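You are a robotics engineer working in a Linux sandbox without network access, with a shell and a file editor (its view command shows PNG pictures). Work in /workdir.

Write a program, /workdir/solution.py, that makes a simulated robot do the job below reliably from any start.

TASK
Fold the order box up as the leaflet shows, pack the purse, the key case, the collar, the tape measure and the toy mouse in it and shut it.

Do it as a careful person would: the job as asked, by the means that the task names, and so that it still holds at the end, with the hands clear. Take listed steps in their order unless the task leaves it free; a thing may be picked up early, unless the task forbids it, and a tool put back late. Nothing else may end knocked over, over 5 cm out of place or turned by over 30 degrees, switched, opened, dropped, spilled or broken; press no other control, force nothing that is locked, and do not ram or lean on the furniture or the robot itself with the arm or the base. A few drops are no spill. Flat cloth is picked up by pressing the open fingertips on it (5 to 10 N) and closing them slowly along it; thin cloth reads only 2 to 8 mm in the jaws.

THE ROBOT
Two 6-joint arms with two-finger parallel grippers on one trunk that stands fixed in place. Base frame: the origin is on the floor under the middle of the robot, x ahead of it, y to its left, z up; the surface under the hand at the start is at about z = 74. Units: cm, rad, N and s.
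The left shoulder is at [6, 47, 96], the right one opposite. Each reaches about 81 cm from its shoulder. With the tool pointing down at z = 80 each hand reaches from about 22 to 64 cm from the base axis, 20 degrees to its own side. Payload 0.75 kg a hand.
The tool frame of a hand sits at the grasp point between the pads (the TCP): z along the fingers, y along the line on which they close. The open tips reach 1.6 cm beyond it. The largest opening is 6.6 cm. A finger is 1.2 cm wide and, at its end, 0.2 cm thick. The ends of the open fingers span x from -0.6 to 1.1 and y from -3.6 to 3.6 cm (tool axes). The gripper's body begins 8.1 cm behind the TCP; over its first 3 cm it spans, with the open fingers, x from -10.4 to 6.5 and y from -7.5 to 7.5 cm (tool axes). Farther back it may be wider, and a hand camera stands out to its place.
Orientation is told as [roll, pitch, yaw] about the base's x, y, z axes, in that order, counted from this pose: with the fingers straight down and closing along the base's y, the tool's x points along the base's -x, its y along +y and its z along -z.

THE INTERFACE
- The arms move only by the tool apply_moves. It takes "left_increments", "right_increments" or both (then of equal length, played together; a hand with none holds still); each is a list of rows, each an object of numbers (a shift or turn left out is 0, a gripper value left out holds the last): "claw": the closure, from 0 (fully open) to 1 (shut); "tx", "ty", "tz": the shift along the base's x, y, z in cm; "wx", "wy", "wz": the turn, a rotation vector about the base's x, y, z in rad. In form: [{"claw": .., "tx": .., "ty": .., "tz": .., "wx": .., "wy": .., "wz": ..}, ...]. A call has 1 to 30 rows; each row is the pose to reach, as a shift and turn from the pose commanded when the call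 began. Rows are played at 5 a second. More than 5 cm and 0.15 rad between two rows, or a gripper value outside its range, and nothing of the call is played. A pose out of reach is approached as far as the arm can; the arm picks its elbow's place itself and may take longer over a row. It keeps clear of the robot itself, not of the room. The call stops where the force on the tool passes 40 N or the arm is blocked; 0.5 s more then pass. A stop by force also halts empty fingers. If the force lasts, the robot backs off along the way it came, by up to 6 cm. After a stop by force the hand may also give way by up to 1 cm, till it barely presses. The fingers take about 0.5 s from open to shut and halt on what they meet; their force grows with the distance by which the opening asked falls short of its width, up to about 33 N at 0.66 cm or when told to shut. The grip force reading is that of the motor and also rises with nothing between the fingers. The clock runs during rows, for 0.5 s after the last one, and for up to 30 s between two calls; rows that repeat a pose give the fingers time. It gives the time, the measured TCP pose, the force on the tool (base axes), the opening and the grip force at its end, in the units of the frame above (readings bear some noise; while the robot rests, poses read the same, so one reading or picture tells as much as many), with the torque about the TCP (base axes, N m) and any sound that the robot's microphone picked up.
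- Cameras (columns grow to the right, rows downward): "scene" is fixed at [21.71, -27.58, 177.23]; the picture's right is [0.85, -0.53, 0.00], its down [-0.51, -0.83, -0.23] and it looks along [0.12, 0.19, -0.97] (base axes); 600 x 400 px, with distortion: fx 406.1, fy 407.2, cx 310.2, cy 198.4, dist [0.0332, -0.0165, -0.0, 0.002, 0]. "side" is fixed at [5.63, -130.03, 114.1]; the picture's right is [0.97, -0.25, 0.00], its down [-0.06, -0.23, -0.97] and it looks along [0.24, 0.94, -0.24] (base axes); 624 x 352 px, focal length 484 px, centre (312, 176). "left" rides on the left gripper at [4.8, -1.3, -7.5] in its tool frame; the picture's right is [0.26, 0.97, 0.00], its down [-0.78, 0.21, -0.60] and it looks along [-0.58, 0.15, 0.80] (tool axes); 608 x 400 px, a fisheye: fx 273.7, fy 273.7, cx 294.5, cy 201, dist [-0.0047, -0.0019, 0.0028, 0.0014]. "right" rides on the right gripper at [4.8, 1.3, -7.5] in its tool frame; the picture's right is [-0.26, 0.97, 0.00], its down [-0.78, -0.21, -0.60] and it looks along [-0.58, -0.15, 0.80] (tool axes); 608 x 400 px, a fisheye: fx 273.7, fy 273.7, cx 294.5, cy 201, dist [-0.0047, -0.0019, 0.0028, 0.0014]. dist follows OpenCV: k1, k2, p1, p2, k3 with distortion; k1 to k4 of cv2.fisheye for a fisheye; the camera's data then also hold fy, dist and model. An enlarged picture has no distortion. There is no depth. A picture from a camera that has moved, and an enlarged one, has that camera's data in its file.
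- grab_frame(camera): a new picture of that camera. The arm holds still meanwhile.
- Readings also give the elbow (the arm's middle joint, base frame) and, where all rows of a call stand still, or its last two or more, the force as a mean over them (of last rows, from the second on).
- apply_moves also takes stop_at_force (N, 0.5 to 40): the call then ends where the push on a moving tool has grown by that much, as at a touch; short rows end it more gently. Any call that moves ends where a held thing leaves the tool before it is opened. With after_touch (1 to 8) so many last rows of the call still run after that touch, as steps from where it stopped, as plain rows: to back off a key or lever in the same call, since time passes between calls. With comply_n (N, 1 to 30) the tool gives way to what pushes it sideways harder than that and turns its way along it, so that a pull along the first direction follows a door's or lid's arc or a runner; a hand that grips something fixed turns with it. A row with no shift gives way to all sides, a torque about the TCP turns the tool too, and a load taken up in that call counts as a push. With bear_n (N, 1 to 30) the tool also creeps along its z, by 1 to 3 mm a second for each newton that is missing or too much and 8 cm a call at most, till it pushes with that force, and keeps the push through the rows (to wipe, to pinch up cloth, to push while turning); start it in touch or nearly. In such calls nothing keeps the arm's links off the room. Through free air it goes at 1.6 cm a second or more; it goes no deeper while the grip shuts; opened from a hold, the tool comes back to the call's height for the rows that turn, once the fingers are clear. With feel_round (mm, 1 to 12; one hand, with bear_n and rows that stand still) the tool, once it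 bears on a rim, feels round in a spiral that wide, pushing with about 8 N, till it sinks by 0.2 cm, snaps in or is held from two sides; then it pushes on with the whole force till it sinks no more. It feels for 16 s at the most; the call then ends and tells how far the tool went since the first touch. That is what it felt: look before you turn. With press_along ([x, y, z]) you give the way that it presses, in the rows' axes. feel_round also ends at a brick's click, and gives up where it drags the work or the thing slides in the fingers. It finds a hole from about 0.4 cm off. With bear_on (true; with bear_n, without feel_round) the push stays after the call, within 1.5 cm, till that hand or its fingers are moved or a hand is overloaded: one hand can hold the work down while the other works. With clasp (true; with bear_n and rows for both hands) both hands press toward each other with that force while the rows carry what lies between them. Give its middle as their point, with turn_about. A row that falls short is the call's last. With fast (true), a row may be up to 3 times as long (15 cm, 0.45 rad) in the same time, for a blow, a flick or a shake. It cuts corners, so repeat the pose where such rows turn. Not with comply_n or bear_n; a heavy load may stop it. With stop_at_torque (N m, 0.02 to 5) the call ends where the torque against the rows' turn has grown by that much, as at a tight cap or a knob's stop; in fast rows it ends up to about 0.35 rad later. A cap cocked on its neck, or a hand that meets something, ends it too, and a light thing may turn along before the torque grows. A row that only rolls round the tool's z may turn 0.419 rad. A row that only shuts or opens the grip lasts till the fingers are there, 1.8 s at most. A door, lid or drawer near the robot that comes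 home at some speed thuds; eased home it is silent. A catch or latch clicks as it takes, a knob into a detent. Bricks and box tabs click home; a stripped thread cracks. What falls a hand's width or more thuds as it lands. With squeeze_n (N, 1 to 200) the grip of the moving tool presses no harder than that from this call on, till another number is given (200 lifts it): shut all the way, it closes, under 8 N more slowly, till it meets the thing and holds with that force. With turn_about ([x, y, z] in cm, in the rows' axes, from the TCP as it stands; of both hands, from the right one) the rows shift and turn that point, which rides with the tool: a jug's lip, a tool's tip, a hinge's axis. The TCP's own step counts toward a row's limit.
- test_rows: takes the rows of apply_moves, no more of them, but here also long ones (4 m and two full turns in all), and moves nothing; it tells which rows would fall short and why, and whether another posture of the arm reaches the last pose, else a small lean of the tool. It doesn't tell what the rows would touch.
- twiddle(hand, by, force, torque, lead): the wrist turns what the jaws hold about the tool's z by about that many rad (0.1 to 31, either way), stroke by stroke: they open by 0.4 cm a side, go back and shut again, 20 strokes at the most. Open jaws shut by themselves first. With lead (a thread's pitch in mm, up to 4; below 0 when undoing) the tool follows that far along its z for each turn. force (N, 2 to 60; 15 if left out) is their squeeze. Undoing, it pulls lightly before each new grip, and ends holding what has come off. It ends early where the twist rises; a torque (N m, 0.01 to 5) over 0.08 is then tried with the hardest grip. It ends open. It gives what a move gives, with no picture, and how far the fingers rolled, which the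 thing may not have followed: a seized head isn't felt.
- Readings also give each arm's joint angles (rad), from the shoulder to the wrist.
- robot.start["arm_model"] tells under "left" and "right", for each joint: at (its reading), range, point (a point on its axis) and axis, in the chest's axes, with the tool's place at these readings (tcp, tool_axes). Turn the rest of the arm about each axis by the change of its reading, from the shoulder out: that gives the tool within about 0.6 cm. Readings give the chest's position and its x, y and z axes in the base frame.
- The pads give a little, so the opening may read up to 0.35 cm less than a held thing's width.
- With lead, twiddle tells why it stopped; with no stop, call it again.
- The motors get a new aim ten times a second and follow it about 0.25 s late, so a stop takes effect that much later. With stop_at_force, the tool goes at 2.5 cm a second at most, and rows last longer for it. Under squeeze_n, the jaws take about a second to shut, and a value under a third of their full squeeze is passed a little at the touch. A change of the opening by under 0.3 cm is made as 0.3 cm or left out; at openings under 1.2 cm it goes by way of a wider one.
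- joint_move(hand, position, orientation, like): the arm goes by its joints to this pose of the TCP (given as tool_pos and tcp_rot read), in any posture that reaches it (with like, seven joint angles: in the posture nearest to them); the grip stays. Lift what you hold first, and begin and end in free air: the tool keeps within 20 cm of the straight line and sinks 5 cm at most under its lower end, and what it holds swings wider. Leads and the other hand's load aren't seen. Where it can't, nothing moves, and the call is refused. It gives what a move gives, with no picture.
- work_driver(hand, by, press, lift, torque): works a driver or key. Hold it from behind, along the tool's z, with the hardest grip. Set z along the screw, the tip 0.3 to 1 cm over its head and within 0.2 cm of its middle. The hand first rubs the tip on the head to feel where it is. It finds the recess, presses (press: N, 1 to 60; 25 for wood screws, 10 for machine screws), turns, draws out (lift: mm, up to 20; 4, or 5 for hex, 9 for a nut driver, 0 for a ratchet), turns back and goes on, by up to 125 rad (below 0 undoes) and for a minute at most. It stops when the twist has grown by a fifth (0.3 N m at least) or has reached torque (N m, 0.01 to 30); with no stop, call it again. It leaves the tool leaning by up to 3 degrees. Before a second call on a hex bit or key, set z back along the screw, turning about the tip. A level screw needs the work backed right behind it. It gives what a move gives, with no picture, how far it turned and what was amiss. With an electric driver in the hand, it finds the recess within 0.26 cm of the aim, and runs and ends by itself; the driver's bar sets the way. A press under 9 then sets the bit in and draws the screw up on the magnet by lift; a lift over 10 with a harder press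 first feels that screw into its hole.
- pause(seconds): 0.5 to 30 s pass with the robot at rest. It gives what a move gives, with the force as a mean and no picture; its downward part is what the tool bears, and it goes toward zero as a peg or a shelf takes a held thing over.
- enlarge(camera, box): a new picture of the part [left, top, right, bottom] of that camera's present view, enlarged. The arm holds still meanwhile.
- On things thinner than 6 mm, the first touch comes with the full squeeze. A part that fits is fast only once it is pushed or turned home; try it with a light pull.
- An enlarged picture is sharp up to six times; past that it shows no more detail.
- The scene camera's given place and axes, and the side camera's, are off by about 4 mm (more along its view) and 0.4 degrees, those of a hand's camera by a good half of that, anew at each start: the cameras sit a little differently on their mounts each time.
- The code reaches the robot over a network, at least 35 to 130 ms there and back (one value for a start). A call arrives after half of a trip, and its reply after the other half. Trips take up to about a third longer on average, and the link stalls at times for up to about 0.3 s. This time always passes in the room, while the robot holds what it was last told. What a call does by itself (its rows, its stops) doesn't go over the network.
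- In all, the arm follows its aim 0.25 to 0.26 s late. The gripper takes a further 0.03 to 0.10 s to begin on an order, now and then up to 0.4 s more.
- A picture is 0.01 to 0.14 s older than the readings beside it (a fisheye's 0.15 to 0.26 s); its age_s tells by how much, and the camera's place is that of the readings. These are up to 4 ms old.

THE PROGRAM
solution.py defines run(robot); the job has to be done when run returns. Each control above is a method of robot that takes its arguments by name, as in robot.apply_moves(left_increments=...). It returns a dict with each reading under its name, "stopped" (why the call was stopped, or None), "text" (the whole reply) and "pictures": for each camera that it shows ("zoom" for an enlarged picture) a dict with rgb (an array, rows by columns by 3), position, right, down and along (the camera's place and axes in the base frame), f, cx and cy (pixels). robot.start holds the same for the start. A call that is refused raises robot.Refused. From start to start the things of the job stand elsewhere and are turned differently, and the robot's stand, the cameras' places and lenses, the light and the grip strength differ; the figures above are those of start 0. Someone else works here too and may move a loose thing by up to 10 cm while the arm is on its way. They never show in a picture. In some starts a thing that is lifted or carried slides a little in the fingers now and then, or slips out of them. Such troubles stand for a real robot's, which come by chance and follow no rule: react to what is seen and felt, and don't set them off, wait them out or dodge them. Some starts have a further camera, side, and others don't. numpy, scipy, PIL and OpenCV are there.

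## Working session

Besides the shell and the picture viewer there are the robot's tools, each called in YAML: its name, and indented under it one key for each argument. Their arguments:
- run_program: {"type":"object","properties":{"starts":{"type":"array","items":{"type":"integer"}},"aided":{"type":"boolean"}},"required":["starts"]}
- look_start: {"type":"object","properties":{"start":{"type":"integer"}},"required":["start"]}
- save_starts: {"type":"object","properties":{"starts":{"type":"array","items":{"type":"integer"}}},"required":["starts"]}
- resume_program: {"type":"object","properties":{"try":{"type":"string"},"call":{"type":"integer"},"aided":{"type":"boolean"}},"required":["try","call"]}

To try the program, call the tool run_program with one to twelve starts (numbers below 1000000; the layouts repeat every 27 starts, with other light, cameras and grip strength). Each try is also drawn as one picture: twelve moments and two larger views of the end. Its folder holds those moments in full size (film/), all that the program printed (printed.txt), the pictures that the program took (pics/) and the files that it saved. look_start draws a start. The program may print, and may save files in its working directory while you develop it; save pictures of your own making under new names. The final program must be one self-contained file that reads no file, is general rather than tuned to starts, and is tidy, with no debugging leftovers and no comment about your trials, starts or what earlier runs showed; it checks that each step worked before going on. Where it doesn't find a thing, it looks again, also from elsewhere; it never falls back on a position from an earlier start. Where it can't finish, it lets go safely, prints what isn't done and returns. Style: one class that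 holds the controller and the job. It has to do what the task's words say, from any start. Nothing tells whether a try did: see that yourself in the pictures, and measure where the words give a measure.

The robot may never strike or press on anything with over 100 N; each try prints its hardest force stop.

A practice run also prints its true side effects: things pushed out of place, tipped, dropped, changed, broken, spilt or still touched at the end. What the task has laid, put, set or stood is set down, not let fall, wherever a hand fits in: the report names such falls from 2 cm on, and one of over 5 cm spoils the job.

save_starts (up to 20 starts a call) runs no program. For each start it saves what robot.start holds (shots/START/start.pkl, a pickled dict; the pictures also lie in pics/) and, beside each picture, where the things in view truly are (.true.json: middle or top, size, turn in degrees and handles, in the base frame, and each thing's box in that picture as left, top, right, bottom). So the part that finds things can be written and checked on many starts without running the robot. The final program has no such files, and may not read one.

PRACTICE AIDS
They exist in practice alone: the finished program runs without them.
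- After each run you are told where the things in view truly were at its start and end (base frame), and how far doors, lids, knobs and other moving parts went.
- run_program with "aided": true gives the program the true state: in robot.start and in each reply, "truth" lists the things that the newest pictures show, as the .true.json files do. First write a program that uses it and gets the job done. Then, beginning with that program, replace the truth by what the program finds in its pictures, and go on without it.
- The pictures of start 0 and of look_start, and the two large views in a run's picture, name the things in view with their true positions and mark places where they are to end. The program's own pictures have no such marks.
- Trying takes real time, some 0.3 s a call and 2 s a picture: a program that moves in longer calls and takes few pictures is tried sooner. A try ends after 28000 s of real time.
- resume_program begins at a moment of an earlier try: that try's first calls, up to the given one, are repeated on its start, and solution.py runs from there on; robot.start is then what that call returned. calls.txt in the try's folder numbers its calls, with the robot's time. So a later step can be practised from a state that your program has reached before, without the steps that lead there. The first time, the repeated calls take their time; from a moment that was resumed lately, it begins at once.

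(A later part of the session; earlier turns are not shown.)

```bash
cd /workdir; cat src/20_sight.py src/25_goods.py
```

```text
    # ---------------------------------------------------------------- cameras

    @staticmethod
    def camera(picture):
        return SimpleNamespace(
            image=cv2.GaussianBlur(np.asarray(picture['rgb'], np.float32), (0, 0), .6),
            position=np.array(picture['position'], float),
            axes=np.array([picture['right'], picture['down'], picture['along']], float).T,
            fx=picture['f'], fy=picture.get('fy', picture['f']), cx=picture['cx'], cy=picture['cy'],
            dist=picture.get('dist'), model=picture.get('model'))

    def overhead(self, centre=None, radius=None):
        """A picture of the scene camera, enlarged about a point if one is given."""
        if centre is None:
            picture = self.robot.grab_frame(camera='scene')['pictures']['scene']
        else:
            size = np.array(self.scene.image.shape[1::-1], float)
            half = size * min(.5, self.scene.fx * radius / np.linalg.norm(centre - self.scene.position) / size[1])
            middle = np.clip(project(self.scene, centre), half, size - half)
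            box = np.r_[middle - half, middle + half].round().astype(int).tolist()
            picture = self.robot.enlarge(camera='scene', box=box)['pictures']['zoom']
        cam = self.camera(picture)
        cam.hand, cam.given = None, (cam.position, cam.axes)
        return nudged(cam, self.scene_error)

    def snap(self, hand):
        """A picture of a hand's camera, placed where that camera truly is."""
        arm, reply = self.arms[hand], self.reply
        cam = self.camera(self.robot.grab_frame(camera=hand)['pictures'][hand])
        tool = Rotation.from_euler('xyz', reply[hand + '_tcp_rot']).as_matrix() @ HOME
        cam.mount = tool.T @ (cam.position - reply[hand + '_tool_pos']), tool.T @ cam.axes
        cam.hand, cam.read, cam.way = hand, arm.read.copy(), arm.way.copy()
        cam.weight = self.forward(arm, arm.read).weight
        cam.position, cam.axes = self.mounted(cam, arm.error)
        return cam

    def mounted(self, cam, error):
        pose = self.forward(self.arms[cam.hand], cam.read + self.deviation(error, cam.way, cam.weight))
        return pose.tcp + pose.tool @ (cam.mount[0] + error[18:21]), pose.tool @ turn(error[21:]) @ cam.mount[1]

    # ---------------------------------------------------------------- the blank

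    def at(self, u, v, z=0., box=None):
        x, y, _ = self.box if box is None else box
        return self.along(u, v, z, box) + [x, y, self.table]

    def along(self, u, v, z=0., box=None):
        yaw = (self.box if box is None else box)[2]
        return np.stack(np.broadcast_arrays(u, v, z), -1) @ turn(yaw * UP).T

    def local(self, point):
        return (point - self.at(0, 0)) @ turn(self.box[2] * UP)

    def panels(self, box=None, folds=None):
        """The corners of every panel, in the base frame."""
        box = self.box if box is None else box
        frames, corners = {None: (turn(box[2] * UP), self.at(0, 0, CARD / 2, box))}, []
        for (name, (parent, (du, dv), outline)), degrees in zip(PANELS.items(), self.folds.values() if folds is None else folds):
            (rot, shift), outline = frames[parent], np.c_[outline, np.zeros(len(outline))]
            step = turn(np.radians(degrees) * np.array([dv, -du, 0]))
            frames[name] = rot, shift = rot @ step, shift + rot @ (outline[0] - step @ outline[0])
            corners.append(outline @ rot.T + shift + CARD / 2 * UP)
        return corners

    @staticmethod
    def rim(panels):
        """Points all round each panel, and points a little farther along its edge."""
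        corners = np.concatenate(panels)
        return BETWEEN[0] @ corners, BETWEEN[1] @ corners

    @staticmethod
    def silhouette(polygons, shape):
        mask = np.zeros(shape[:2], np.uint8)
        for polygon in polygons:
            cv2.fillPoly(mask, [np.clip(polygon * 8, -1e5, 1e5).round().astype(np.int32)], 1, shift=3)
        return mask

    def edges(self, cam, panels, reach):
        """Seeks the box's outline against the table, up to reach pixels off: which rim points, where, which way."""
        points, ahead = self.rim(panels)
        pixels = project(cam, points)
        run = project(cam, ahead) - pixels
        out = run[:, ::-1] * [1, -1] / (np.linalg.norm(run, axis=1)[:, None] + 1e-9)
        mask = self.silhouette(np.split(pixels, np.cumsum(BETWEEN[2])[:-1]), cam.image.shape)
        inside = [np.max([ndimage.map_coordinates(mask, (pixels + side * gap * out).T[::-1], order=0)
                          for gap in (2.5, 4, 6)], 0).astype(int) for side in (-1, 1)]
        out *= (inside[0] - inside[1])[:, None]
        steps = np.arange(-reach - 3, reach + 3.01, .5)
        colour = sample(cam.image, pixels[:, None] + steps[:, None] * out[:, None]) + 5
        red, blue = colour[..., 0], colour[..., 2]
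        drop = blue[:, 4:-8] - blue[:, 8:-4]
        pale = np.log(blue / red)
        card = (pale[:, :-12] - pale[:, 12:] > .15) & (blue[:, :-12] > 80) & (red[:, 12:] > .45 * red[:, :-12])
        score, rows = np.where(card, drop, 0), np.arange(len(points))
        best = np.clip(score.argmax(1), 1, drop.shape[1] - 2)
        before, peak, after = (drop[rows, best + k] for k in (-1, 0, 1))
        found = (score[rows, best] > 10) & (peak >= before) & (peak >= after)
        offset = steps[6:-6][best] + .25 * (before - after) / np.minimum(before - 2 * peak + after, -1e-3)
        return found, (pixels + offset[:, None] * out)[found], out[found]

    def register(self, cam, reaches):
        """Places the camera so that the flat blank fits its picture; None if it does not."""
        panels, change = self.panels(), np.zeros(6)
        for reach in reaches:
            found, pixels, out = self.edges(nudged(cam, change), panels, reach)
            if found.sum() < 40:
                return None
            points = self.rim(panels)[0][found]
            fit = least_squares(lambda x: np.r_[((project(nudged(cam, x), points) - pixels) * out).sum(1), .3 * x[:3], 3 * x[3:]],
                                change, loss='cauchy', f_scale=max(reach / 6, .3))
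            change = fit.x
        if (np.abs(fit.fun[:-6]) < .5).sum() < max(40, .7 * found.sum()):
            return None
        placed = nudged(cam, change)
        spread = np.linalg.inv(fit.jac.T @ fit.jac) * .3 ** 2
        return SimpleNamespace(position=self.local(placed.position), axes=turn(-self.box[2] * UP) @ placed.axes,
                               spread=spread)

    def locate(self, cam, reaches=(16, 8, 4, 2), least=50):
        """Fits the box's place and its folds to its outline in a picture; True if they fit."""
        def misses(x):
            off = ((project(cam, self.rim(self.panels(x[:3], x[3:]))[0][found]) - pixels) * out).sum(1)
            return np.r_[off / np.sqrt(1 + (off / max(reach / 5, .6)) ** 2), (x - expected) / doubt]

        expected = x = np.r_[self.box, list(self.folds.values())]
        doubt = np.array([3, 3, .2] + [3 if degrees else .2 for degrees in self.folds.values()])
        for reach in reaches:
            found, pixels, out = self.edges(cam, self.panels(x[:3], x[3:]), reach)
            if found.sum() < least:
                return False
            fit = least_squares(misses, x, x_scale=doubt, max_nfev=12)
            x = fit.x
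        spread = np.sqrt(np.diag(np.linalg.inv(fit.jac.T @ fit.jac)))
        self.quality = found.sum(), (np.abs(fit.fun[:-len(x)]) < .5).sum(), spread[:3] * [1, 1, 20]
        if (np.abs(fit.fun[:-len(x)]) < .5).sum() < max(least, .6 * found.sum()) or (spread[:3] * [1, 1, 20]).max() > .25:
            return False
        self.box, self.seen = x[:3], dict(zip(PANELS, x[3:]))
        return True

    def plan_view(self, cam, grid, height=0.):
        """The picture's colours at these points of the table's plan."""
        return sample(cam.image, project(cam, np.insert(grid, 2, self.table + height, -1))) + 4

    def balance(self, cam):
        """Notes the colour of white in this camera: by the flat blank and, as that may glare, the wood round it."""
        card, wood = (self.at(*plan(1, (-13 - more, -28 - more), (13 + more, 13 + more)).reshape(-1, 2).T)[:, :2]
                      for more in (0, 12))
        colours = self.plan_view(cam, card)
        self.white[cam.hand] = np.median(colours[colours[:, 1] > .75 * np.percentile(colours[:, 1], 95)], 0)
        tint, light = self.tints(cam, wood)
        tint = tint[(np.linalg.norm(tint - WOOD, axis=1) < .15) & (light > .5)]
        if len(tint) > 50:
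            self.white[cam.hand][::2] *= np.exp(np.median(tint, 0) - WOOD)

    def tints(self, cam, grid, height=0.):
        """Colour and brightness at these points of the table's plan."""
        rgb = self.plan_view(cam, grid, height) / self.white[cam.hand]
        return np.log(rgb[..., ::2] / rgb[..., 1:2]), rgb.max(-1)

    def search(self, cam):
        """Seeks the box, folded as it should be by now, anywhere on the table."""
        view = self.plan_view(cam, plan(2))
        pale, bright = np.log(view[..., 2] / view[..., 0]), view[..., 1]
        lit = bright > .55 * np.percentile(bright, 90)
        card = np.where(lit & (pale > np.percentile(pale[lit], [20, 85]).mean()), 1, -1).astype(np.float32)
        card = cv2.copyMakeBorder(card, 80, 80, 80, 80, cv2.BORDER_CONSTANT, value=-1)
        best, (x, y, turned) = (-np.inf,), self.box
        for yaw in turned + np.radians(np.arange(-60, 61, 3) if self.places else np.arange(-180, 180, 3)):
            shadows = (cam.position + (corners - cam.position) * (self.table - cam.position[2]) / (corners[:, 2:] - cam.position[2])
                       for corners in self.panels((x, y, yaw)))
            inside = self.silhouette([(shadow[:, 1::-1] - [y, x]) * 2 + 80 for shadow in shadows], (161, 161))
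            ring = cv2.dilate(inside, np.ones((11, 11))) - inside
            score = cv2.matchTemplate(card, (inside / inside.sum() - ring / ring.sum()).astype(np.float32), cv2.TM_CCORR)
            row, column = np.unravel_index(score.argmax(), score.shape)
            best = max(best, (score.max(), 10 + row / 2, -75 + column / 2, yaw))
        self.box = np.array(best[1:])

    def look(self):
        """Finds the box afresh; the hands go out of the view, though one that holds it only if it must."""
        self.park(*(hand for hand in HANDS if hand != self.holder))
        was = self.box
        for attempt in range(3):
            if attempt:
                self.park(*HANDS)
                self.search(self.overhead())
            if self.locate(self.overhead(self.at(0, -7), 30 + 6 * attempt), least=50 if self.holder else 80):
                return
            self.box = was
        raise Trouble('the box is not to be seen')

    def viewpoints(self, hand):
        """Fingertip places and tool axes from which a hand sees the flat blank, with its joints set variously."""
        side = 1 if hand == 'left' else -1
        for u, v, z, lean, yaw in ((-8, 13, 15, 0, -70), (4, 12, 14, 20, -130), (3, 10, 14, 30, -80),
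                                   (-10, 7, 14, 20, 10), (-6, 20, 12, 0, -110), (-10, 10, 14, 0, -20)):
            tool = turn([-side * np.radians(lean), 0, 0]) @ turn(side * np.radians(yaw) * UP) @ HOME
            point = np.maximum(self.at(u, side * (v + 3) - 3, z), [29, -99, 0])
            for nearer in range(0, 24, 2):
                q = self.posture(hand, point + [0, side * nearer, 0] - tool @ TIP, tool)
                if q is not None and q[2] > .6:
                    yield point + [0, side * nearer, 0], tool
                    break

    def survey(self, hand):
        """Looks at the flat blank from all round, and fits the arms' errors; the hands are parked."""
        for _ in range(3):
            self.search(self.overhead())
            self.look()
            views, place = [], len(self.places)
            for point, tool in self.viewpoints(hand):
                self.fly(hand, point, tool, OPEN, rest=2)
                cam = self.snap(hand)
                seen = self.register(cam, (35, 20, 10, 4, 2))
                if seen:
                    if hand not in self.white:
                        self.balance(cam)
                    cam.image = None
                    views.append((hand, place, cam, seen))
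            self.park(hand)
            before, cam = self.box.copy(), self.overhead(self.at(0, -7), 32)
            seen = self.locate(cam) and np.abs((self.box - before) * [1, 1, 20]).max() < .3 and self.register(cam, (5, 2))
            if seen and len(views) >= 4:
                self.places.append(self.box.copy())
                self.views += [*views, (None, place, cam.given, seen)]
                return self.calibrate()
        raise Trouble(f'the {hand} hand does not get a good look at the flat box')

    def calibrate(self):
        """Fits the arms' errors, the scene camera's and the blank's places to all views of the blank."""
        floor = np.diag([.04] * 3 + [.002] * 3) ** 2
        weights = [np.linalg.cholesky(np.linalg.inv(seen.spread + (floor if hand else floor / 100))).T
                   for hand, _, _, seen in self.views]

        def misses(x):
            errors, scene, places = dict(zip(HANDS, x[:48].reshape(2, 24))), x[48:54], x[55:].reshape(-1, 3)
            out = [(errors[hand] - ERROR_MEAN) / ERROR_SPREAD for hand in HANDS]
            out += [scene / ([.5] * 3 + [.007] * 3), [(x[54] - 74) / .3], (places - self.places).ravel() / 5]
            for (hand, place, cam, seen), weight in zip(self.views, weights):
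                position, rot = self.mounted(cam, errors[hand]) if hand else (cam[0] + scene[:3], turn(scene[3:]) @ cam[1])
                frame = turn(places[place, 2] * UP)
                out.append(weight @ np.r_[frame @ seen.position + [*places[place, :2], x[54]] - position,
                                          rotvec(frame @ seen.axes @ rot.T)])
            return np.concatenate(out)

        start = np.r_[self.arms['left'].error, self.arms['right'].error, self.scene_error, self.table,
                      np.ravel(self.places)]
        fit = least_squares(misses, start, x_scale='jac', max_nfev=10)
        fit = least_squares(misses, fit.x, loss='soft_l1', f_scale=2, x_scale='jac', max_nfev=15)
        self.arms['left'].error, self.arms['right'].error = fit.x[:24], fit.x[24:48]
        self.scene_error, self.table = fit.x[48:54], fit.x[54]
        self.places = list(fit.x[55:].reshape(-1, 3))
        self.box = self.places[-1].copy()
        self.misfit = fit.fun[55 + 3 * len(self.places):].reshape(-1, 6)
        for hand in HANDS:
            self.settle(hand)

    # ---------------------------------------------------------------- the goods

    def off_box(self):
        """How far each point of the plan is from the box."""
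        mask = self.silhouette([(corners[:, 1::-1] - [-75, 10]) * 2 for corners in self.panels()], plan(2).shape)
        return ndimage.distance_transform_edt(1 - mask) / 2

    def map_table(self):
        """Notes how high things stand about the table, and finds the goods; the hands are parked."""
        cam, grid = self.overhead(), plan(2)
        self.balance(cam)
        tint, light = self.tints(cam, grid)
        share = np.clip((tint - WOOD) @ (MAT - WOOD) / ((MAT - WOOD) ** 2).sum(), 0, 1)
        foreign = np.linalg.norm(tint - WOOD - share[..., None] * (MAT - WOOD), axis=-1) > .12
        spotted = contrast(tint, light, 11) > .09
        bare = self.off_box() > 1.3
        bulky = ndimage.binary_opening(foreign & bare, np.ones((12, 12)))
        leaflets = ndimage.binary_opening(ndimage.median_filter(foreign, 7) & bare & (grid[..., 0] > 52), np.ones((17, 5)))
        self.heights = np.maximum(4.2 * bulky, np.minimum(27, np.maximum.accumulate(leaflets, 0).cumsum(0)))
        self.heights[grid[..., 0] < 18] = 8.5
        self.leaflet = grid[leaflets & (np.abs(grid[..., 1] + 17) < 25), 0].min(initial=99)
        self.mat = ndimage.median_filter(share, 11) > .5
        self.find(*GOODS)
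        for x, y, _ in self.goods.values():
            bare &= np.linalg.norm(grid - [x, y], axis=-1) > 3.8
        self.heights = np.maximum(self.heights, 2.5 * ndimage.binary_opening((foreign | spotted) & bare, np.ones((2, 2))))

    @staticmethod
    def read_plan(values, points):
        return ndimage.map_coordinates(values, np.moveaxis((points[..., :2] - [10, -75]) * 2, -1, 0),
                                       order=1, mode='nearest')

    def relief(self, name):
        """The heights over the plan of all but this good."""
        grid, heights = plan(2), self.heights.copy()
        for other, (x, y, yaw) in self.goods.items():
            if other != name:
                heights = np.maximum(heights, 2 * (self.outside(other, grid - [x, y], yaw) < .1))
        if self.standing:
            u, v, _ = np.moveaxis(self.local(np.insert(grid, 2, 0, -1)), -1, 0)
            walls = np.abs(np.maximum(np.abs(u) - 9.1, np.abs(v) - 8.2)) < .3
            heights = np.maximum(heights, np.where((np.abs(u) < 9.4) & (-30 < v) & (v < -8.4), -.7 * v - 2, 5.6 * walls))
        return heights

    @staticmethod
    def outside(name, offsets, yaw):
        """How far these offsets from a good's middle lie outside its outline."""
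        good = GOODS[name]
        beyond = np.abs(offsets @ turn(yaw * UP)[:2, :2]) - np.array(good.size) / 2 + good.corner
        return np.linalg.norm(np.maximum(beyond, 0), axis=-1) + np.minimum(beyond.max(-1), 0) - good.corner

    def spot(self, cam, name, middle, reach):
        """Seeks a good in a picture, that far round a point of the plan; True if it was found."""
        good, scale = GOODS[name], 4 if reach > 15 else 8
        grid = plan(scale, np.subtract(middle, reach + 4), np.add(middle, reach + 4))
        tint, light = self.tints(cam, grid, 1.)
        alike = (np.clip(3.5 * (1 - np.linalg.norm(tint - good.colour, axis=-1) / good.spread), 0, 1)
                 * np.clip((contrast(tint, light, 9 * scale + 1) - .06) / .04, 0, 1)
                 * (good.light[0] < light) * (light < good.light[1])).astype(np.float32)
        u, v, _ = np.moveaxis(self.local(np.insert(grid, 2, 0, -1)), -1, 0)
        paper = (np.linalg.norm(tint, axis=-1) < .15) & (light > .35) & ((np.abs(u) > 15.5) | (np.abs(v + 7.5) > 28))
        wrong = np.maximum(alike, 2 * paper * (name == 'toy mouse')).astype(np.float32)
        core = np.s_[4 * scale:-4 * scale, 4 * scale:-4 * scale]
        offsets, best = plan(scale, (-4, -4), (4.01, 4.01)), (.55, None)
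        for yaw in np.radians(np.arange(0, 180 if good.size[0] > good.size[1] else 1, 24 / scale)):
            off = self.outside(name, offsets, yaw)
            inside, ring = (off < 0) & (off > (-.9 if name == 'collar' else -9)), (off > 0) & (off < 1)
            score = (cv2.matchTemplate(alike, (inside / inside.sum()).astype(np.float32), cv2.TM_CCORR)
                     - cv2.matchTemplate(wrong, (ring / ring.sum()).astype(np.float32), cv2.TM_CCORR))
            self.last=np.maximum(score,self.last) if yaw else score; self.lastgrid=grid[core]
            if score.max() > best[0]:
                best = score.max(), np.r_[grid[core].reshape(-1, 2)[score.argmax()], yaw]
        self.score = best[0]
        if best[1] is not None:
            self.goods[name] = best[1]
        return best[1] is not None

    def find(self, *names):
        """Finds goods anywhere on the table: from above, and failing that with the left hand's camera."""
        def pictures():
            for x, y, radius in ((34, 12, 20), (58, 12, 20), (46, -10, 22), (46, 32, 22), (46, 0, 45)):
                yield self.overhead(np.array([x, y, self.table]), radius)
            for x, y in ((58, 18), (44, 8), (36, 22), (48, 34), (48, -2), (34, -5)):
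                point = np.array([x, y, self.table + 15])
                self.fly('left', point, self.leaning('left', point, 25), OPEN, rest=2)
                yield self.snap('left')

        for cam in pictures():
            names = [name for name in names if not self.spot(cam, name, (47, 5), 36)]
            if not names:
                return
        raise Trouble(f'the {" and the ".join(names)} is not to be seen')

    def approach(self, hands, name, point, closings, height=.9, like=None):
        """The best way for a hand to be round a good at a point: clear of other things and within reach.

        closings are (direction, the good's width that way, cost); like is a lean to keep near to.
        """
        heights, ways = ndimage.maximum_filter(self.relief(name), 3), []
        for (yaw, width, cost), lean, tilt, flip in itertools.product(
                closings, (0, 8, -8, 16, -16, 23, -23, 29, -29, 34, -34, 39, -39), (0, 7, -7), (0, np.pi)):
            tool = turn((yaw + flip - np.pi / 2) * UP) @ turn([np.radians(tilt), 0, 0]) @ turn([0, np.radians(lean), 0]) @ HOME
            opening = min(OPEN, width + (2 if like is None else 1))
            low = .3 + .6 * abs(tool[2, 0]) + width / 2 * abs(tool[2, 1])
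            tip = np.r_[point[:2], self.table + height] + tool[:, 2] * (.9 - low) / -tool[2, 2]
            hull = tip + (np.r_[FINGERS + np.sign(FINGERS) * [0, opening / 2, 0], BODY] - TIP) @ tool.T
            room = self.read_plan(heights, hull)
            clash = np.max(np.where(room > .5, room + .6, 0) + self.table - hull[:, 2], initial=0)
            clash += np.max(self.table + 2.2 - hull[len(FINGERS):, 2], initial=0)
            cost += abs(lean) + 3 * abs(tilt) + 25 * clash + (0 if like is None else 1.2 * abs(lean - like))
            for hand in hands:
                swing = np.linalg.norm(rotvec(tool @ self.arms[hand].goal[1].T))
                ways.append(SimpleNamespace(hand=hand, tip=tip, tool=tool, yaw=yaw, width=width, opening=opening, lean=lean,
                                            clash=clash, cost=cost + 2 * swing + 40 * (hand == 'right')))
        for way in sorted(ways, key=lambda way: way.cost):
            postures = (self.posture(way.hand, way.tip - way.tool @ TIP - way.tool[:, 2] * back, way.tool) for back in (0, 8))
            if all(q is not None and q[2] > .42 and abs(q[5]) < 2.8 for q in postures):
                return way
        raise Trouble(f'no hand reaches the {name} at {np.round(point[:2])}')

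    def pick(self, name):
        """Takes hold of a good, looking at it once more from close above; gives the way it is held."""
        length, width = GOODS[name].size
        for _ in range(4):
            was = self.goods[name]
            if name in ('purse', 'key case'):
                closings = [(was[2] + np.pi / 2, width, 0), (was[2], length, 8 if name == 'purse' else 45)]
            else:
                closings = [(was[2] + np.pi / 2 + off, np.hypot(width * np.cos(off), length * np.sin(off)),
                             12 * (length - width) * abs(off)) for off in np.radians(range(-90, 90, 15))]
            way = self.approach(HANDS, name, was, closings)
            self.park(HANDS[way.hand == 'left'])
            self.fly(way.hand, way.tip - 8.5 * way.tool[:, 2], way.tool, OPEN, rest=2)
            if not self.spot(self.snap(way.hand), name, was[:2], 12):
                raise Trouble(f'the {name} has gone')
            shift, swing = np.r_[self.goods[name][:2] - was[:2], 0], (self.goods[name][2] - was[2] + np.pi / 2) % np.pi - np.pi / 2
            print('  pick',name,way.hand,'lean',way.lean,'w',round(way.width,1),'clash',round(way.clash,1),'shift',shift[:2],round(np.degrees(swing)),'score',round(self.score,2))
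            if np.linalg.norm(shift) < .8 and abs(swing) < .3:
                break
        else:
            raise Trouble(f'the {name} does not keep its place')
        way.tip = way.tip + shift
        self.move(way.hand, (way.tip - 3 * way.tool[:, 2], None, way.opening), step=2)
        self.move(way.hand, way.tip, step=.8, rest=1)
        way.width, expected = self.grip(way.hand, 0, 14), way.width
        print('  width',way.width)
        if not min(expected, width) - .9 < way.width < expected + .8:
            raise Trouble(f'the {name} is not in the fingers')
        return way

    def set_down(self, name, held, point, closings):
        """Carries a held good to a point, no higher than need be, sets it down and sees that it lies there."""
        hand, heights = held.hand, ndimage.maximum_filter(self.relief(name), 17)
        way = self.approach([hand], name, point, [(yaw, held.width, 0) for yaw in closings], like=held.lean)
        pitch = abs(np.sin(np.radians(way.lean - held.lean)))
        track = np.linspace(held.tip, way.tip, 30)
        lift = (min(6.5, max(2, self.read_plan(heights, track).max())) + 1 + 2.5 * pitch) * UP
        way.tip = way.tip + (.05 + pitch) * UP
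        print('  put',name,np.round(point[:2],1),'lean',way.lean,'clash',round(way.clash,1),'lift',lift[2].round(1))
        self.carrying = True
        self.move(hand, held.tip + lift, step=1.2)
        self.play({hand: self.flight(hand, way.tip + lift, way.tool, step=2.5)})
        self.move(hand, way.tip + 1.2 * UP, step=1.5)
        self.move(hand, (way.tip, None, None, -1.5 * UP), step=.5, rest=1)
        self.carrying = False
        self.grip(hand, min(OPEN, held.width + 1.1), 200, 2)
        self.move(hand, (way.tip - 3 * way.tool[:, 2], None, None, FREE), way.tip - 6 * way.tool[:, 2],
                  (way.tip - 9 * way.tool[:, 2], None, OPEN), rest=2)
        if not self.spot(self.snap(hand), name, point[:2], 6):
            raise Trouble(f'the {name} is not where it was put')
        print('  lies',self.goods[name][:2]-point[:2],'score',round(self.score,2))

    def free_spot(self, name, hand):
        """A clear place for a good beside the work, or as near to that as the hand reaches."""
        grid = plan(2)
        x, y = np.moveaxis(grid, -1, 0)
        room = ndimage.distance_transform_edt(self.relief(name) < .5) / 2
        far = np.linalg.norm(grid - self.arms[hand].point[1, :2], axis=-1)
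        cost = (20 * np.maximum(0, 4.2 - room) + 2 * np.maximum(0, 5.5 - room) + 5 * np.maximum(0, CLEAR_Y + 2.5 - y)
                + .15 * np.linalg.norm(grid - [48, 18], axis=-1) + .5 * np.maximum(0, far - 58)
                + (6 * ndimage.maximum_filter(self.mat, 11) if name == 'collar' else 0))
        if hand == 'left':
            cost += 30 * (self.off_box() < 3.5)
        cost[(far > 64) | (far < 30) | (x < 31)] = np.inf
        return grid[np.unravel_index(cost.argmin(), cost.shape)]

    def bring(self, name, into_box):
        """Sees to it that a good lies in the box, or else out of the way of the folding."""
        def done():
            x, y, yaw = self.goods[name]
            if not into_box:
                return (y > CLEAR_Y or x > CLEAR_X) and self.read_plan(self.off_box(), np.array([[x, y]])) > 2.6
            rim = plan(4, (-3, -3), (3, 3))
            u, v, _ = self.local(np.insert(rim[self.outside(name, rim, yaw) < 0] + [x, y], 2, 0, -1)).T
            return np.abs(u).max() < 8.1 and -8.2 < v.min() and v.max() < 7

        for _ in range(8):
            if done():
                return
            try:
                held = self.pick(name)
                if into_box and held.hand == 'left' and held.width < 5.2:
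                    across = self.box[2] + (0 if name == 'toy mouse' else np.pi / 2)
                    self.set_down(name, held, self.at(*GOODS[name].slot), [across])
                else:
                    self.set_down(name, held, self.free_spot(name, held.hand), np.radians(range(0, 180, 20)))
            except Trouble as trouble:
                print('  TROUBLE',trouble)
                self.let_go()
                self.find(name)
        if not done():
            raise Trouble(f'the {name} is not {"in the box" if into_box else "out of the way"}')
```

```bash
cd /workdir; cat src/30_fold.py src/40_job.py
```

```text
    # ---------------------------------------------------------------- folding

    def stance(self, side, toward, tilt=0., lean=0., skew=0., bulge=1):
        """Tool axes for a pair of fingers, and which of them stands on the given side (box axes).

        tilt lowers that finger, lean lays the hand over toward the second direction, skew turns it
        about the upright; the hand's bulge points that way too (1) or the other way (-1).
        """
        tilt, lean, skew = np.radians([tilt, lean, skew])
        side, toward = self.along(*side), self.along(*toward)
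        out, over = side * np.cos(skew) + toward * np.sin(skew), toward * np.cos(skew) - side * np.sin(skew)
        back = (UP * np.cos(tilt) + out * np.sin(tilt)) * np.cos(lean) + over * np.sin(lean)
        tool = axes(-back, out * np.cos(tilt) - UP * np.sin(tilt))
        return (tool, 1) if tool[:, 0] @ toward * bulge < 0 else (tool * [-1, -1, 1], -1)

    def leaning(self, hand, point, lean):
        """Tool axes of a hand that leans toward its shoulder, its bulge on the upper side."""
        home = unit((self.arms[hand].point[1] - point) * [1, 1, 0])
        tool = axes(-UP * np.cos(np.radians(lean)) - home * np.sin(np.radians(lean)), np.cross(UP, home))
        return tool if tool[:, 0] @ home > 0 else tool * [-1, -1, 1]

    def shift_blank(self, place, front=11):
        """Slides the flat blank to a place, a fingertip of each hand pressing on it."""
        spots = {hand: (np.clip(32 - self.at(0, v)[0], 0, 6), v) for hand, v in zip(HANDS, (front, -18))}
        tools = {hand: self.leaning(hand, self.at(*spots[hand]), 25 if hand == 'left' else 10) for hand in HANDS}
        self.play({hand: self.flight(hand, self.at(*spots[hand], 7), tools[hand], 0) for hand in HANDS})
        self.play({hand: self.line(hand, [self.at(*spots[hand], 1.2)], step=2.5) for hand in HANDS})
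        self.play({hand: self.line(hand, [(self.at(*spots[hand], .3), None, None, -9 * UP)], step=.4) for hand in HANDS})
        travel = {hand: self.at(*spots[hand], 0, place) - self.at(*spots[hand]) for hand in HANDS}
        count = int(max(map(np.linalg.norm, travel.values())) / .8) + 1
        between = [self.box + (place - self.box) * share for share in np.arange(1, count + 1) / count]
        self.play({hand: [self.line(hand, [(self.at(*spots[hand], .3, box), None, None, 4 * unit(travel[hand]) - 9 * UP)],
                                    step=99)[-1] for box in between] for hand in HANDS}, rest=1)
        self.box = np.array(place, float)
        self.play({hand: self.line(hand, [(self.at(*spots[hand], height), None, None, FREE) for height in (.8, 8)])
                   for hand in HANDS})

    def touch_down(self, hand, point, newtons, finger=0):
        """Sets a fingertip on a surface near this point and presses so hard; gives the point of touch."""
        self.move(hand, point + .9 * UP, finger=finger, step=3)
        self.move(hand, point + .1 * UP, (point, None, None, -newtons * UP), finger=finger, step=.45)
        return np.r_[point[:2], self.tip(hand, finger)[2]]

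    def insist(self, hand, point, direction, finger=0, most=22):
        """Pushes harder along a direction till the fingertip has come as far as this point."""
        push = max(self.arms[hand].push @ direction, 0)
        for _ in range(5):
            short = (point - self.tip(hand, finger)) @ direction
            if short < .12 or push >= most:
                break
            push = min(push + 2 + 7 * short, most)
            self.move(hand, (point, None, None, push * direction), finger=finger, rest=1)

    def hold(self, hand, u, v, lean=30., bulge=-1, opening=OPEN, newtons=16):
        """Presses the base panel on the table, leaning toward the hand's own side."""
        if self.holder == hand:
            return
        self.park(*HANDS)
        tool, _ = self.stance((1, 0), (0, 1 if hand == 'left' else -1), lean=lean, bulge=bulge)
        spot = self.at(u, v, CARD + .1 + .6 * np.sin(np.radians(lean)))
        self.fly(hand, spot + 9 * UP, tool, opening)
        self.touch_down(hand, spot, newtons)
        self.holder = hand

    def crack(self, hand, edge, side, width, toward, bulge=1, roll=30, span=.72):
        """Starts a flat panel's crease; True if the panel was held to the end.

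        One fingertip pins the card behind the crease, the other bites on the cut edge, and the hand rolls
        over the first.  A short first stroke leaves the edge a little off the table for a better bite.
        """
        def tool(tilt):
            return self.stance(side, toward, tilt, 0, 0, bulge)[0]

        def roll_to(*tilts, rest=0):
            self.move(hand, *((pivot, tool(tilt), None, press) for tilt in tilts), finger=-outer, step=9, rest=rest)

        def twist():
            return np.cross(out, UP) @ self.reply[hand + '_torque']

        arm, out, outer = self.arms[hand], self.along(*side), self.stance(side, toward, 0, 0, 0, bulge)[1]
        spot, press, level, held = self.at(*edge, .1) + .4 * out, -18 * UP - 2 * out, 3.4, False
        self.fly(hand, spot + 7 * UP, tool(level), min(OPEN, width + span), outer)
        try:
            self.touch_down(hand, spot, 7, outer)
            self.move(hand, (spot - .7 * out, None, None, -7 * UP - 4 * out), finger=outer, step=.3)
            spot = np.r_[self.tip(hand, outer)[:2], spot[2]]
            level = 2.4
            self.move(hand, (spot, None, None, press), (spot, tool(level)), finger=outer)
            first = twist(); log=[first]
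            while level > -.5 and twist() > max(first - .4, -.35):      # till the inner fingertip takes the load
                level -= .3
                self.move(hand, (spot, tool(level)), finger=outer); log.append(twist())
            print('  level',round(level,1),np.round(log,1))
            self.grip(hand, width - .1, 8)
            pivot = np.r_[self.tip(hand, -outer)[:2], self.table + .25]
            roll_to(level - .8, level - 1.6)
            self.peek(hand,'first',edge,outer)
            self.move(hand, (pivot, None, min(OPEN, arm.opening + .45)), finger=-outer, rest=3)
            roll_to(level - .7, level + .2)
            self.peek(hand,'back',edge,outer)
            self.grip(hand, width - .3, 14)
            self.peek(hand,'bite',edge,outer)
            roll_to(*(level - np.array([1, 2.5, 4, 6])), *np.arange(-7, -roll - 1, -3), rest=8)
            held = self.reply[hand + '_grip_force'] > 2.5
            self.peek(hand,'rolled',edge,outer)
        except Trouble:
            pass
        pivot = self.tip(hand, -outer)
        self.move(hand, (pivot, None, min(OPEN, arm.opening + .5), FREE), (pivot + .8 * UP, None, OPEN),
                  pivot + 8 * UP + 2 * out, finger=-outer)
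        self.grip(hand, OPEN, 200)
        return held

    def fold_over(self, hand, hinge, side, toward, width, slide=0., angle=150, dwell=8., lean=0., tilt=3., bulge=1):
        """Hooks a started panel by its edge and lays it over, so that it stays standing."""
        def ray(degrees):
            return out * np.cos(np.radians(degrees)) + UP * np.sin(np.radians(degrees))

        tool, finger = self.stance(side, toward, tilt, lean, 0, bulge)
        hinge, out, over = self.at(*hinge, .1 + .6 * np.sin(np.radians(lean))), self.along(*side), self.along(*toward)
        self.fly(hand, hinge + (width + 1.1) * out + 8 * UP, tool, OPEN, finger)
        self.move(hand, hinge + (width + 1.1) * out + 1.5 * UP, finger=finger, step=3)
        reach = width - 1.2
        self.move(hand, hinge + (width + 1.1) * out + .1 * UP, hinge + (width + .1) * out + .1 * UP,
                  hinge + (width - .7) * out + .5 * UP,
                  *(hinge + width * ray(degrees) - .8 * out - 1.2 * UP for degrees in (30, 45, 60)),
                  (hinge + reach * ray(80) + slide * over, None, 2.5),
                  *(hinge + reach * ray(degrees) + slide * over for degrees in np.linspace(100, angle, 3)),
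                  finger=finger, step=.9)
        self.insist(hand, hinge + reach * ray(angle) + slide * over, ray(angle + 90), finger)
        d=self.tip(hand,finger)-hinge; print('  tip angle',round(np.degrees(np.arctan2(d[2],d@out))),'r',round(np.hypot(d[2],d@out),1),'push',np.linalg.norm(self.arms[hand].push).round())
        self.see('  over', hinge, half=9)
        self.wait(dwell)
        self.move(hand, *((hinge + radius * ray(degrees) + slide * over, None, None, FREE)
                          for radius, degrees in ((reach, angle - 25), (reach, .62 * angle), (width + 1.5, .6 * angle),
                                                  (width + 3, .6 * angle))), finger=finger, step=1.2)
        self.see('  free', hinge, half=9)

    def fold_ear(self, hand, su, sv, lean, dwell=3.):
        """Sweeps an ear round with the outer fingertip, low down, then squeezes it toward its wall."""
        def spot(beyond, inside):
            return self.at((9.1 - inside) * su, (8.25 + beyond) * sv, 1.7)

        tilted, outer = self.stance((su, 0), (0, sv), 4, lean)
        tool = self.stance((su, 0), (0, sv), 0, lean)[0]
        self.fly(hand, spot(2.8, -4.3) + 7 * UP, tilted, OPEN, outer)
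        self.move(hand, spot(2.8, -4.3), finger=outer)
        self.move(hand, *(spot(4.5 * np.cos(angle), 4.5 * np.sin(angle)) for angle in np.radians(range(-25, 101, 25))),
                  (spot(-.6, 2.5), tool, 2.), spot(1.1, 2.5), finger=outer, step=.9)
        self.move(hand, (spot(1.1, -1.8), None, 6.3), (spot(-1.5, -1.5), None, 5.8), (spot(-2.5, -.3), None, 3.8),
                  (spot(-3.4, 0), None, 2.2), finger=outer, step=.9)
        self.see('  squeezed', spot(0, 0), half=9)
        self.wait(dwell)
        self.move(hand, (spot(-2.5, -.2), None, 3.8), (spot(-1.5, -.4), None, 4.8), (spot(1.5, -1), None, 5.4),
                  spot(2.5, -1), spot(4, -1) + 7 * UP, finger=outer, step=1.2)
        self.see('  free', spot(0, 0), half=9)

    def raise_front(self, hand='left'):
        """Hooks the inner wall's edge and lifts the front wall against the ears, which sets its crease."""
        def arc(radius, degrees):
            return self.at(0, 8.45 + radius * np.cos(np.radians(degrees)), radius * np.sin(np.radians(degrees)))

        tool, outer = self.stance((0, 1), (-1, 0), 30, 0, 0, -1)
        self.fly(hand, self.at(0, 20.6, 7), tool, OPEN, outer)
        self.move(hand, self.at(0, 20.6, 1.5), finger=outer, step=3)
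        self.move(hand, self.at(0, 20.6, .4), self.at(0, 18.2, .5), arc(9.7, 15),
                  *(arc(9.6, degrees) for degrees in (30, 45, 60, 75, 90, 102)), finger=outer, step=.9)
        self.see('  up', self.at(0, 8, 4), half=11)
        self.wait(2)
        self.move(hand, arc(9.6, 75), arc(10.5, 55), arc(14, 48), finger=outer, step=2)
        self.see('  free', self.at(0, 10, 4), half=11)

    def roll_front(self, hand='left', lean=14.):
        """Rolls the inner wall over the ears with one finger while the other backs the wall; pinches the tabs home."""
        def stop(v, z, tilt, opening, newtons=0.):
            return self.at(0, v, z), self.stance((0, 1), (-1, 0), tilt, lean, 0, -1)[0], opening, -newtons * UP

        inner = -self.stance((0, 1), (-1, 0), 0, 0, 0, -1)[1]
        self.fly(hand, *stop(17.5, 8, 12, 5.4)[:3], inner)
        self.move(hand, self.at(0, 14, 8), self.at(0, 10.5, 9.2), stop(6.4, 9.7, 12, 5.6), stop(4.9, 8.7, 12, 5.6),
                  stop(4, 7.2, 11, 5.6), finger=inner, step=.9)
        self.move(hand, stop(3.8, 5.6, 10, 5.2), stop(4.2, 4.2, 6, 4.5), stop(5, 2.6, 3, 3.7, 4), stop(6, 1.5, 0, 2.6, 4),
                  stop(6.2, .5, 0, 2.4, 8), finger=inner, step=.5, rest=1)
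        self.see('  low', self.at(0, 8, 4), half=11); self.show(hand,'  ',inner)
        # The tabs have to ride over the base, so the finger pushes at the very foot and lifts a little.
        self.move(hand, stop(6.2, .5, 0, 2.4), stop(7, .65, 0, 1.55), stop(7.9, .7, 0, .6), finger=inner, step=.3, rest=2)
        self.grip(hand, 0, 200)
        self.see('  pinched', self.at(0, 8, 4), half=11); self.show(hand,'  ',inner)
        self.grip(hand, 3, 200)
        self.move(hand, self.at(0, 8.2, 8))
        self.see('  free', self.at(0, 8, 4), half=11)
        top = self.at(0, 8.2, 5.5)
        self.fly(hand, top + 2.5 * UP, self.stance((1, 0), (0, 1), lean=5)[0], 0)
        self.touch_down(hand, top, 20)
        self.see('  seated', self.at(0, 8, 4), half=11)
        self.move(hand, (top + 4 * UP, None, None, FREE))
        self.see('  free', self.at(0, 8, 4), half=11)

    def swung(self, degrees, length=1., height=0.):
        """A length along a panel that has swung up from the back by so many degrees, and a height over it."""
        c, s = np.cos(np.radians(degrees)), np.sin(np.radians(degrees))
        return self.along(0, height * s - length * c, length * s + height * c)

    def lift_lid(self, hand='right'):
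        """Lifts the lid by its near wing, which swivels between the pads; the pull bends the back wall's crease."""
        def stop(degrees, length=14.8, height=3., opening=None, pull=0.):
            normal = self.along(-1, 0) + self.swung(degrees, 0, .22)
            fingers = self.swung(.2 * degrees, 0, -1)
            tool = axes(fingers - unit(normal) * (fingers @ unit(normal)), normal)
            return hinge + self.swung(degrees, length, height), tool, opening, self.swung(degrees, pull, .6 * pull)

        hinge = self.at(-8.15, -8.45)
        self.fly(hand, *stop(0, height=9, opening=5)[:3])
        self.move(hand, stop(0))
        self.grip(hand, 0, 12, 2)
        self.move(hand, *(stop(degrees, pull=3.5) for degrees in range(8, 65, 8)))
        self.see('  lifted', self.at(0, -18, 6), half=18, both=1); self.show(hand)
        self.wait(3)
        self.move(hand, *(stop(degrees) for degrees in (54, 44, 34, 26)), rest=1)
        self.see('  lowered', self.at(0, -18, 6), half=18, both=1); self.show(hand)
        self.move(hand, stop(26, opening=4), stop(32, 15, 10, 4), step=2.5)
        self.grip(hand, 3, 200)
        self.see('  free', self.at(0, -18, 6), half=18, both=1)

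    def push_lid(self, wall, lid, length, lean, push=0.):
        """A stop for the closed fingers on the lid's outside, at these angles of the back wall and the lid."""
        point = self.at(0, -8.45) + self.swung(wall, 5.55) + self.swung(wall + lid, length, -.45)
        return point, self.stance((1, 0), (0, -1), lean=lean)[0], 0, self.swung(wall + lid, 0, push)

    def raise_lid(self, hand='right'):
        """Goes under the lid and pushes the back wall upright."""
        self.fly(hand, self.at(0, -33, 14), self.stance((1, 0), (0, -1), lean=45)[0], 0)
        self.move(hand, self.at(0, -32, 3), self.at(0, -26.3, 3), step=2.5)
        self.see('  under', self.at(0, -18, 6), half=18, both=1)
        self.move(hand, *(self.push_lid(wall, lid, 13 + wall / 100, 45) for wall, lid in
                          ((20, 0), (35, 2), (50, 4), (65, 6), (80, 8), (92, 12))), step=2)
        self.see('  up', self.at(0, -10, 10), half=18, both=1)
        self.wait(8)
        self.move(hand, self.push_lid(75, 5, 14, 45), self.push_lid(50, 0, 16, 45), self.at(0, -31, 18), step=2.5)
        self.see('  free', self.at(0, -10, 10), half=18, both=1)

    def shut(self):
        """The right hand swings the lid over and backs the box; the left one tucks the flap in and presses the lid home."""
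        def flap(lid, bend, off=.15):
            corner = self.at(0, -8.45, 5.55) + self.swung(90 + lid, 16.1)
            return corner + self.swung(90 + lid + bend, 2.3, -off)

        def tool(tilt):
            return self.stance((0, 1), (-1, 0), tilt, 5, 0, -1)[0]

        P = self.at(0, 0, 6)
        top, front = self.at(0, 8.2, 5.6), self.stance((0, 1), (-1, 0), 0, 0, 0, -1)[1]
        self.fly('left', top + 4 * UP, self.stance((1, 0), (0, 1), lean=40)[0], 0)
        self.touch_down('left', top + self.along(0, -.1, .3), 12)
        self.fly('right', self.at(0, -32, 16), *self.push_lid(0, 0, 0, 45)[1:3])
        self.move('right', self.at(0, -30, 5), step=3)
        self.move('right', *(self.push_lid(wall, lid, 13 + wall / 100, 45) for wall, lid in
                             ((25, 0), (35, 2), (50, 4), (65, 6), (80, 8), (92, 12), (91, 30), (91, 47))), step=1.6)
        self.see('  over', P, half=14)
        self.move('left', (top + self.along(0, .3, .9), None, None, FREE), self.at(0, 13, 12), step=2.5)
        self.fly('left', self.at(0, 11, 21), tool(35), 0)
        self.see('  left off', P, half=14); self.save('p')
        self.move('left', flap(45, 62, 2), flap(45, 62), flap(56, 68), step=1)
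        self.see('  taken', P, half=14)
        self.move('right', self.at(0, -3, 18), self.at(0, -10, 12), self.at(0, -10.3, 4.3), step=2.5)
        self.move('right', self.at(0, -8.95, 4.3), step=.5)
        self.move('left', (flap(57, 70), tool(15), 5), finger=front, step=.8)
        self.see('  straddled', P, half=14); self.save('q')
        for lid, bend in ((60, 85), (64, 102), (69, 112), (75, 112), (80.5, 106)):
            self.move('left', flap(lid, bend), finger=front, step=.5, rest=1)
            self.see(f'  tuck {lid} {bend}', P, half=11); self.show('left','',front)
        self.move('left', (self.at(0, 2.4, 6.5), tool(0), 6), (self.at(0, 2.5, 5.7), tool(-8)),
                  (self.at(0, 2.5, 5.6), None, None, -10 * UP), finger=-front, step=.5, rest=5)
        self.see('  pressed', P, half=11, both=1); self.show('left','',-front)
        self.play({'left': self.line('left', [(self.at(0, 2.5, 6.5), None, None, FREE), self.at(0, 5, 14)], -front, step=1),
                   'right': self.line('right', [self.at(0, -11, 5), self.at(0, -13, 14)], step=1)})
        self.see('  free', P, half=11, both=1)
    # ---------------------------------------------------------------- the job

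    def place(self, x, y, degrees=0., front=11., within=.7):
        """Slides the box till it lies at a place."""
        place = np.array([x, y, np.radians(degrees)])
        for attempt in range(4):
            if np.abs((self.box - place) * [1, 1, 22]).max() < within + .3 * attempt:
                return
            self.park(*HANDS)
            self.shift_blank(place, front)
            self.look()
        raise Trouble('the box does not slide to its place')

    def prepare(self):
        for hand in HANDS:
            self.synchronise(hand)
        self.park(*HANDS)
        for hand in HANDS:
            self.survey(hand)
        self.map_table()

    def clear_room(self):
        for name in sorted(GOODS, key=lambda name: -self.goods[name][1]):
            self.bring(name, into_box=False)
        self.look()

    def start_crease(self, name, place, *how, **options):
        for _ in range(3):
            self.place(*place, **options)
            held = self.crack('right', *how)
            self.folds[name] = 12.
            self.look()
            print('crack',name,held)
            if held:
                return

    def start_creases(self):
        near, far = min(45., self.leaflet - 16.5), min(40.5, self.leaflet - 17.2)
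        self.start_crease('inner wall', (min(39.5, far), -14.8, 5), (-2.2, 19.69), (0, 1), 5.39, (1, 0), 1, 39, front=16.5)
        self.start_crease('near wall', (near, -13), (-14.53, -4), (-1, 0), 5.43, (0, -1), -1, 33)
        self.start_crease('near wing', (near, -13), (-13.45, -23), (-1, 0), 4.65, (0, -1), -1, 33, within=1.6)
        self.start_crease('far wall', (far, -13), (14.53, -5), (1, 0), 5.43, (0, -1), -1, 31)
        self.start_crease('far wing', (far, -13), (13.45, -23), (1, 0), 4.65, (0, -1), -1, 30, within=1.6)
        self.start_crease('flap', (far, -8.2), (0, -34.7), (0, -1), 4.6, (1, 0), 1, 30)

    def raise_sides(self):
        self.place(min(40.5, self.leaflet - 17.2), -8.2)
        self.hold('left', 0, 5, 28, 1, opening=4, newtons=18)
        self.fold_over('right', (-9.1, -2), (-1, 0), (0, -1), 5.43, slide=4, lean=6, tilt=8, angle=149, dwell=18)
        self.folds['near wall'] = 90
        self.look()
        self.hold('left', 0, 5, 28, 1, opening=4, newtons=18)
        self.fold_over('right', (9.1, -3), (1, 0), (0, -1), 5.43, slide=2, lean=16, angle=149, dwell=18)
        self.folds['far wall'] = 90
        self.look()

    def turn_ears(self):
        for name, su in (('far', 1), ('near', -1)):
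            self.hold('left', 0, 5, 28, 1, opening=4, newtons=18)
            self.fold_ear('right', su, -1, 18)
            self.folds[name + ' back ear'] = 85
            self.look()
        for name, su in (('near', -1), ('far', 1)):
            self.hold('right', 0, -3.6, 35, 1, opening=0, newtons=18)
            self.fold_ear('left', su, 1, 30 if su > 0 else 20)
            self.folds[name + ' front ear'] = 85
            self.look()

    def lock_front(self):
        self.hold('right', 0, -3.6, 35, 1, opening=0, newtons=18)
        self.raise_front()
        self.folds['front wall'] = 55
        self.roll_front()
        self.folds.update({'front wall': 90, 'wall top': 90, 'inner wall': 90})
        self.look()
        self.standing = True

    def ready_lid(self):
        self.place(38.7, 4.5, front=1.5)
        for name, su in (('near', -1), ('far', 1)):
            self.hold('left', 0, -16.5, 31, 1, opening=5, newtons=22)
            self.fold_over('right', (8.8 * su, -24), (su, 0), (0, -1), 4.65, lean=16, angle=161, dwell=5)
            self.folds[name + ' wing'] = 95
            self.look()
        self.hold('left', 0, -16.5, 31, 1, opening=5, newtons=22)
        self.fold_over('right', (2, -30.1), (0, -1), (1, 0), 4.6, lean=5, tilt=20, angle=119, dwell=3)
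        self.folds['flap'] = 63
        self.park(*HANDS)
        self.look()

    def raise_back(self):
        self.hold('left', 0, -1, 28, 1, opening=4.5, newtons=18)
        self.lift_lid()
        self.raise_lid()
        self.folds['back wall'], self.folds['lid'] = 34, 1
        self.park(*HANDS)
        self.look()

    def pack(self):
        for name in GOODS:
            self.bring(name, into_box=True)
        self.look()

    def close(self):
        self.shut()
        self.folds.update({'back wall': 90, 'lid': 90, 'flap': 90})
        self.look()
```

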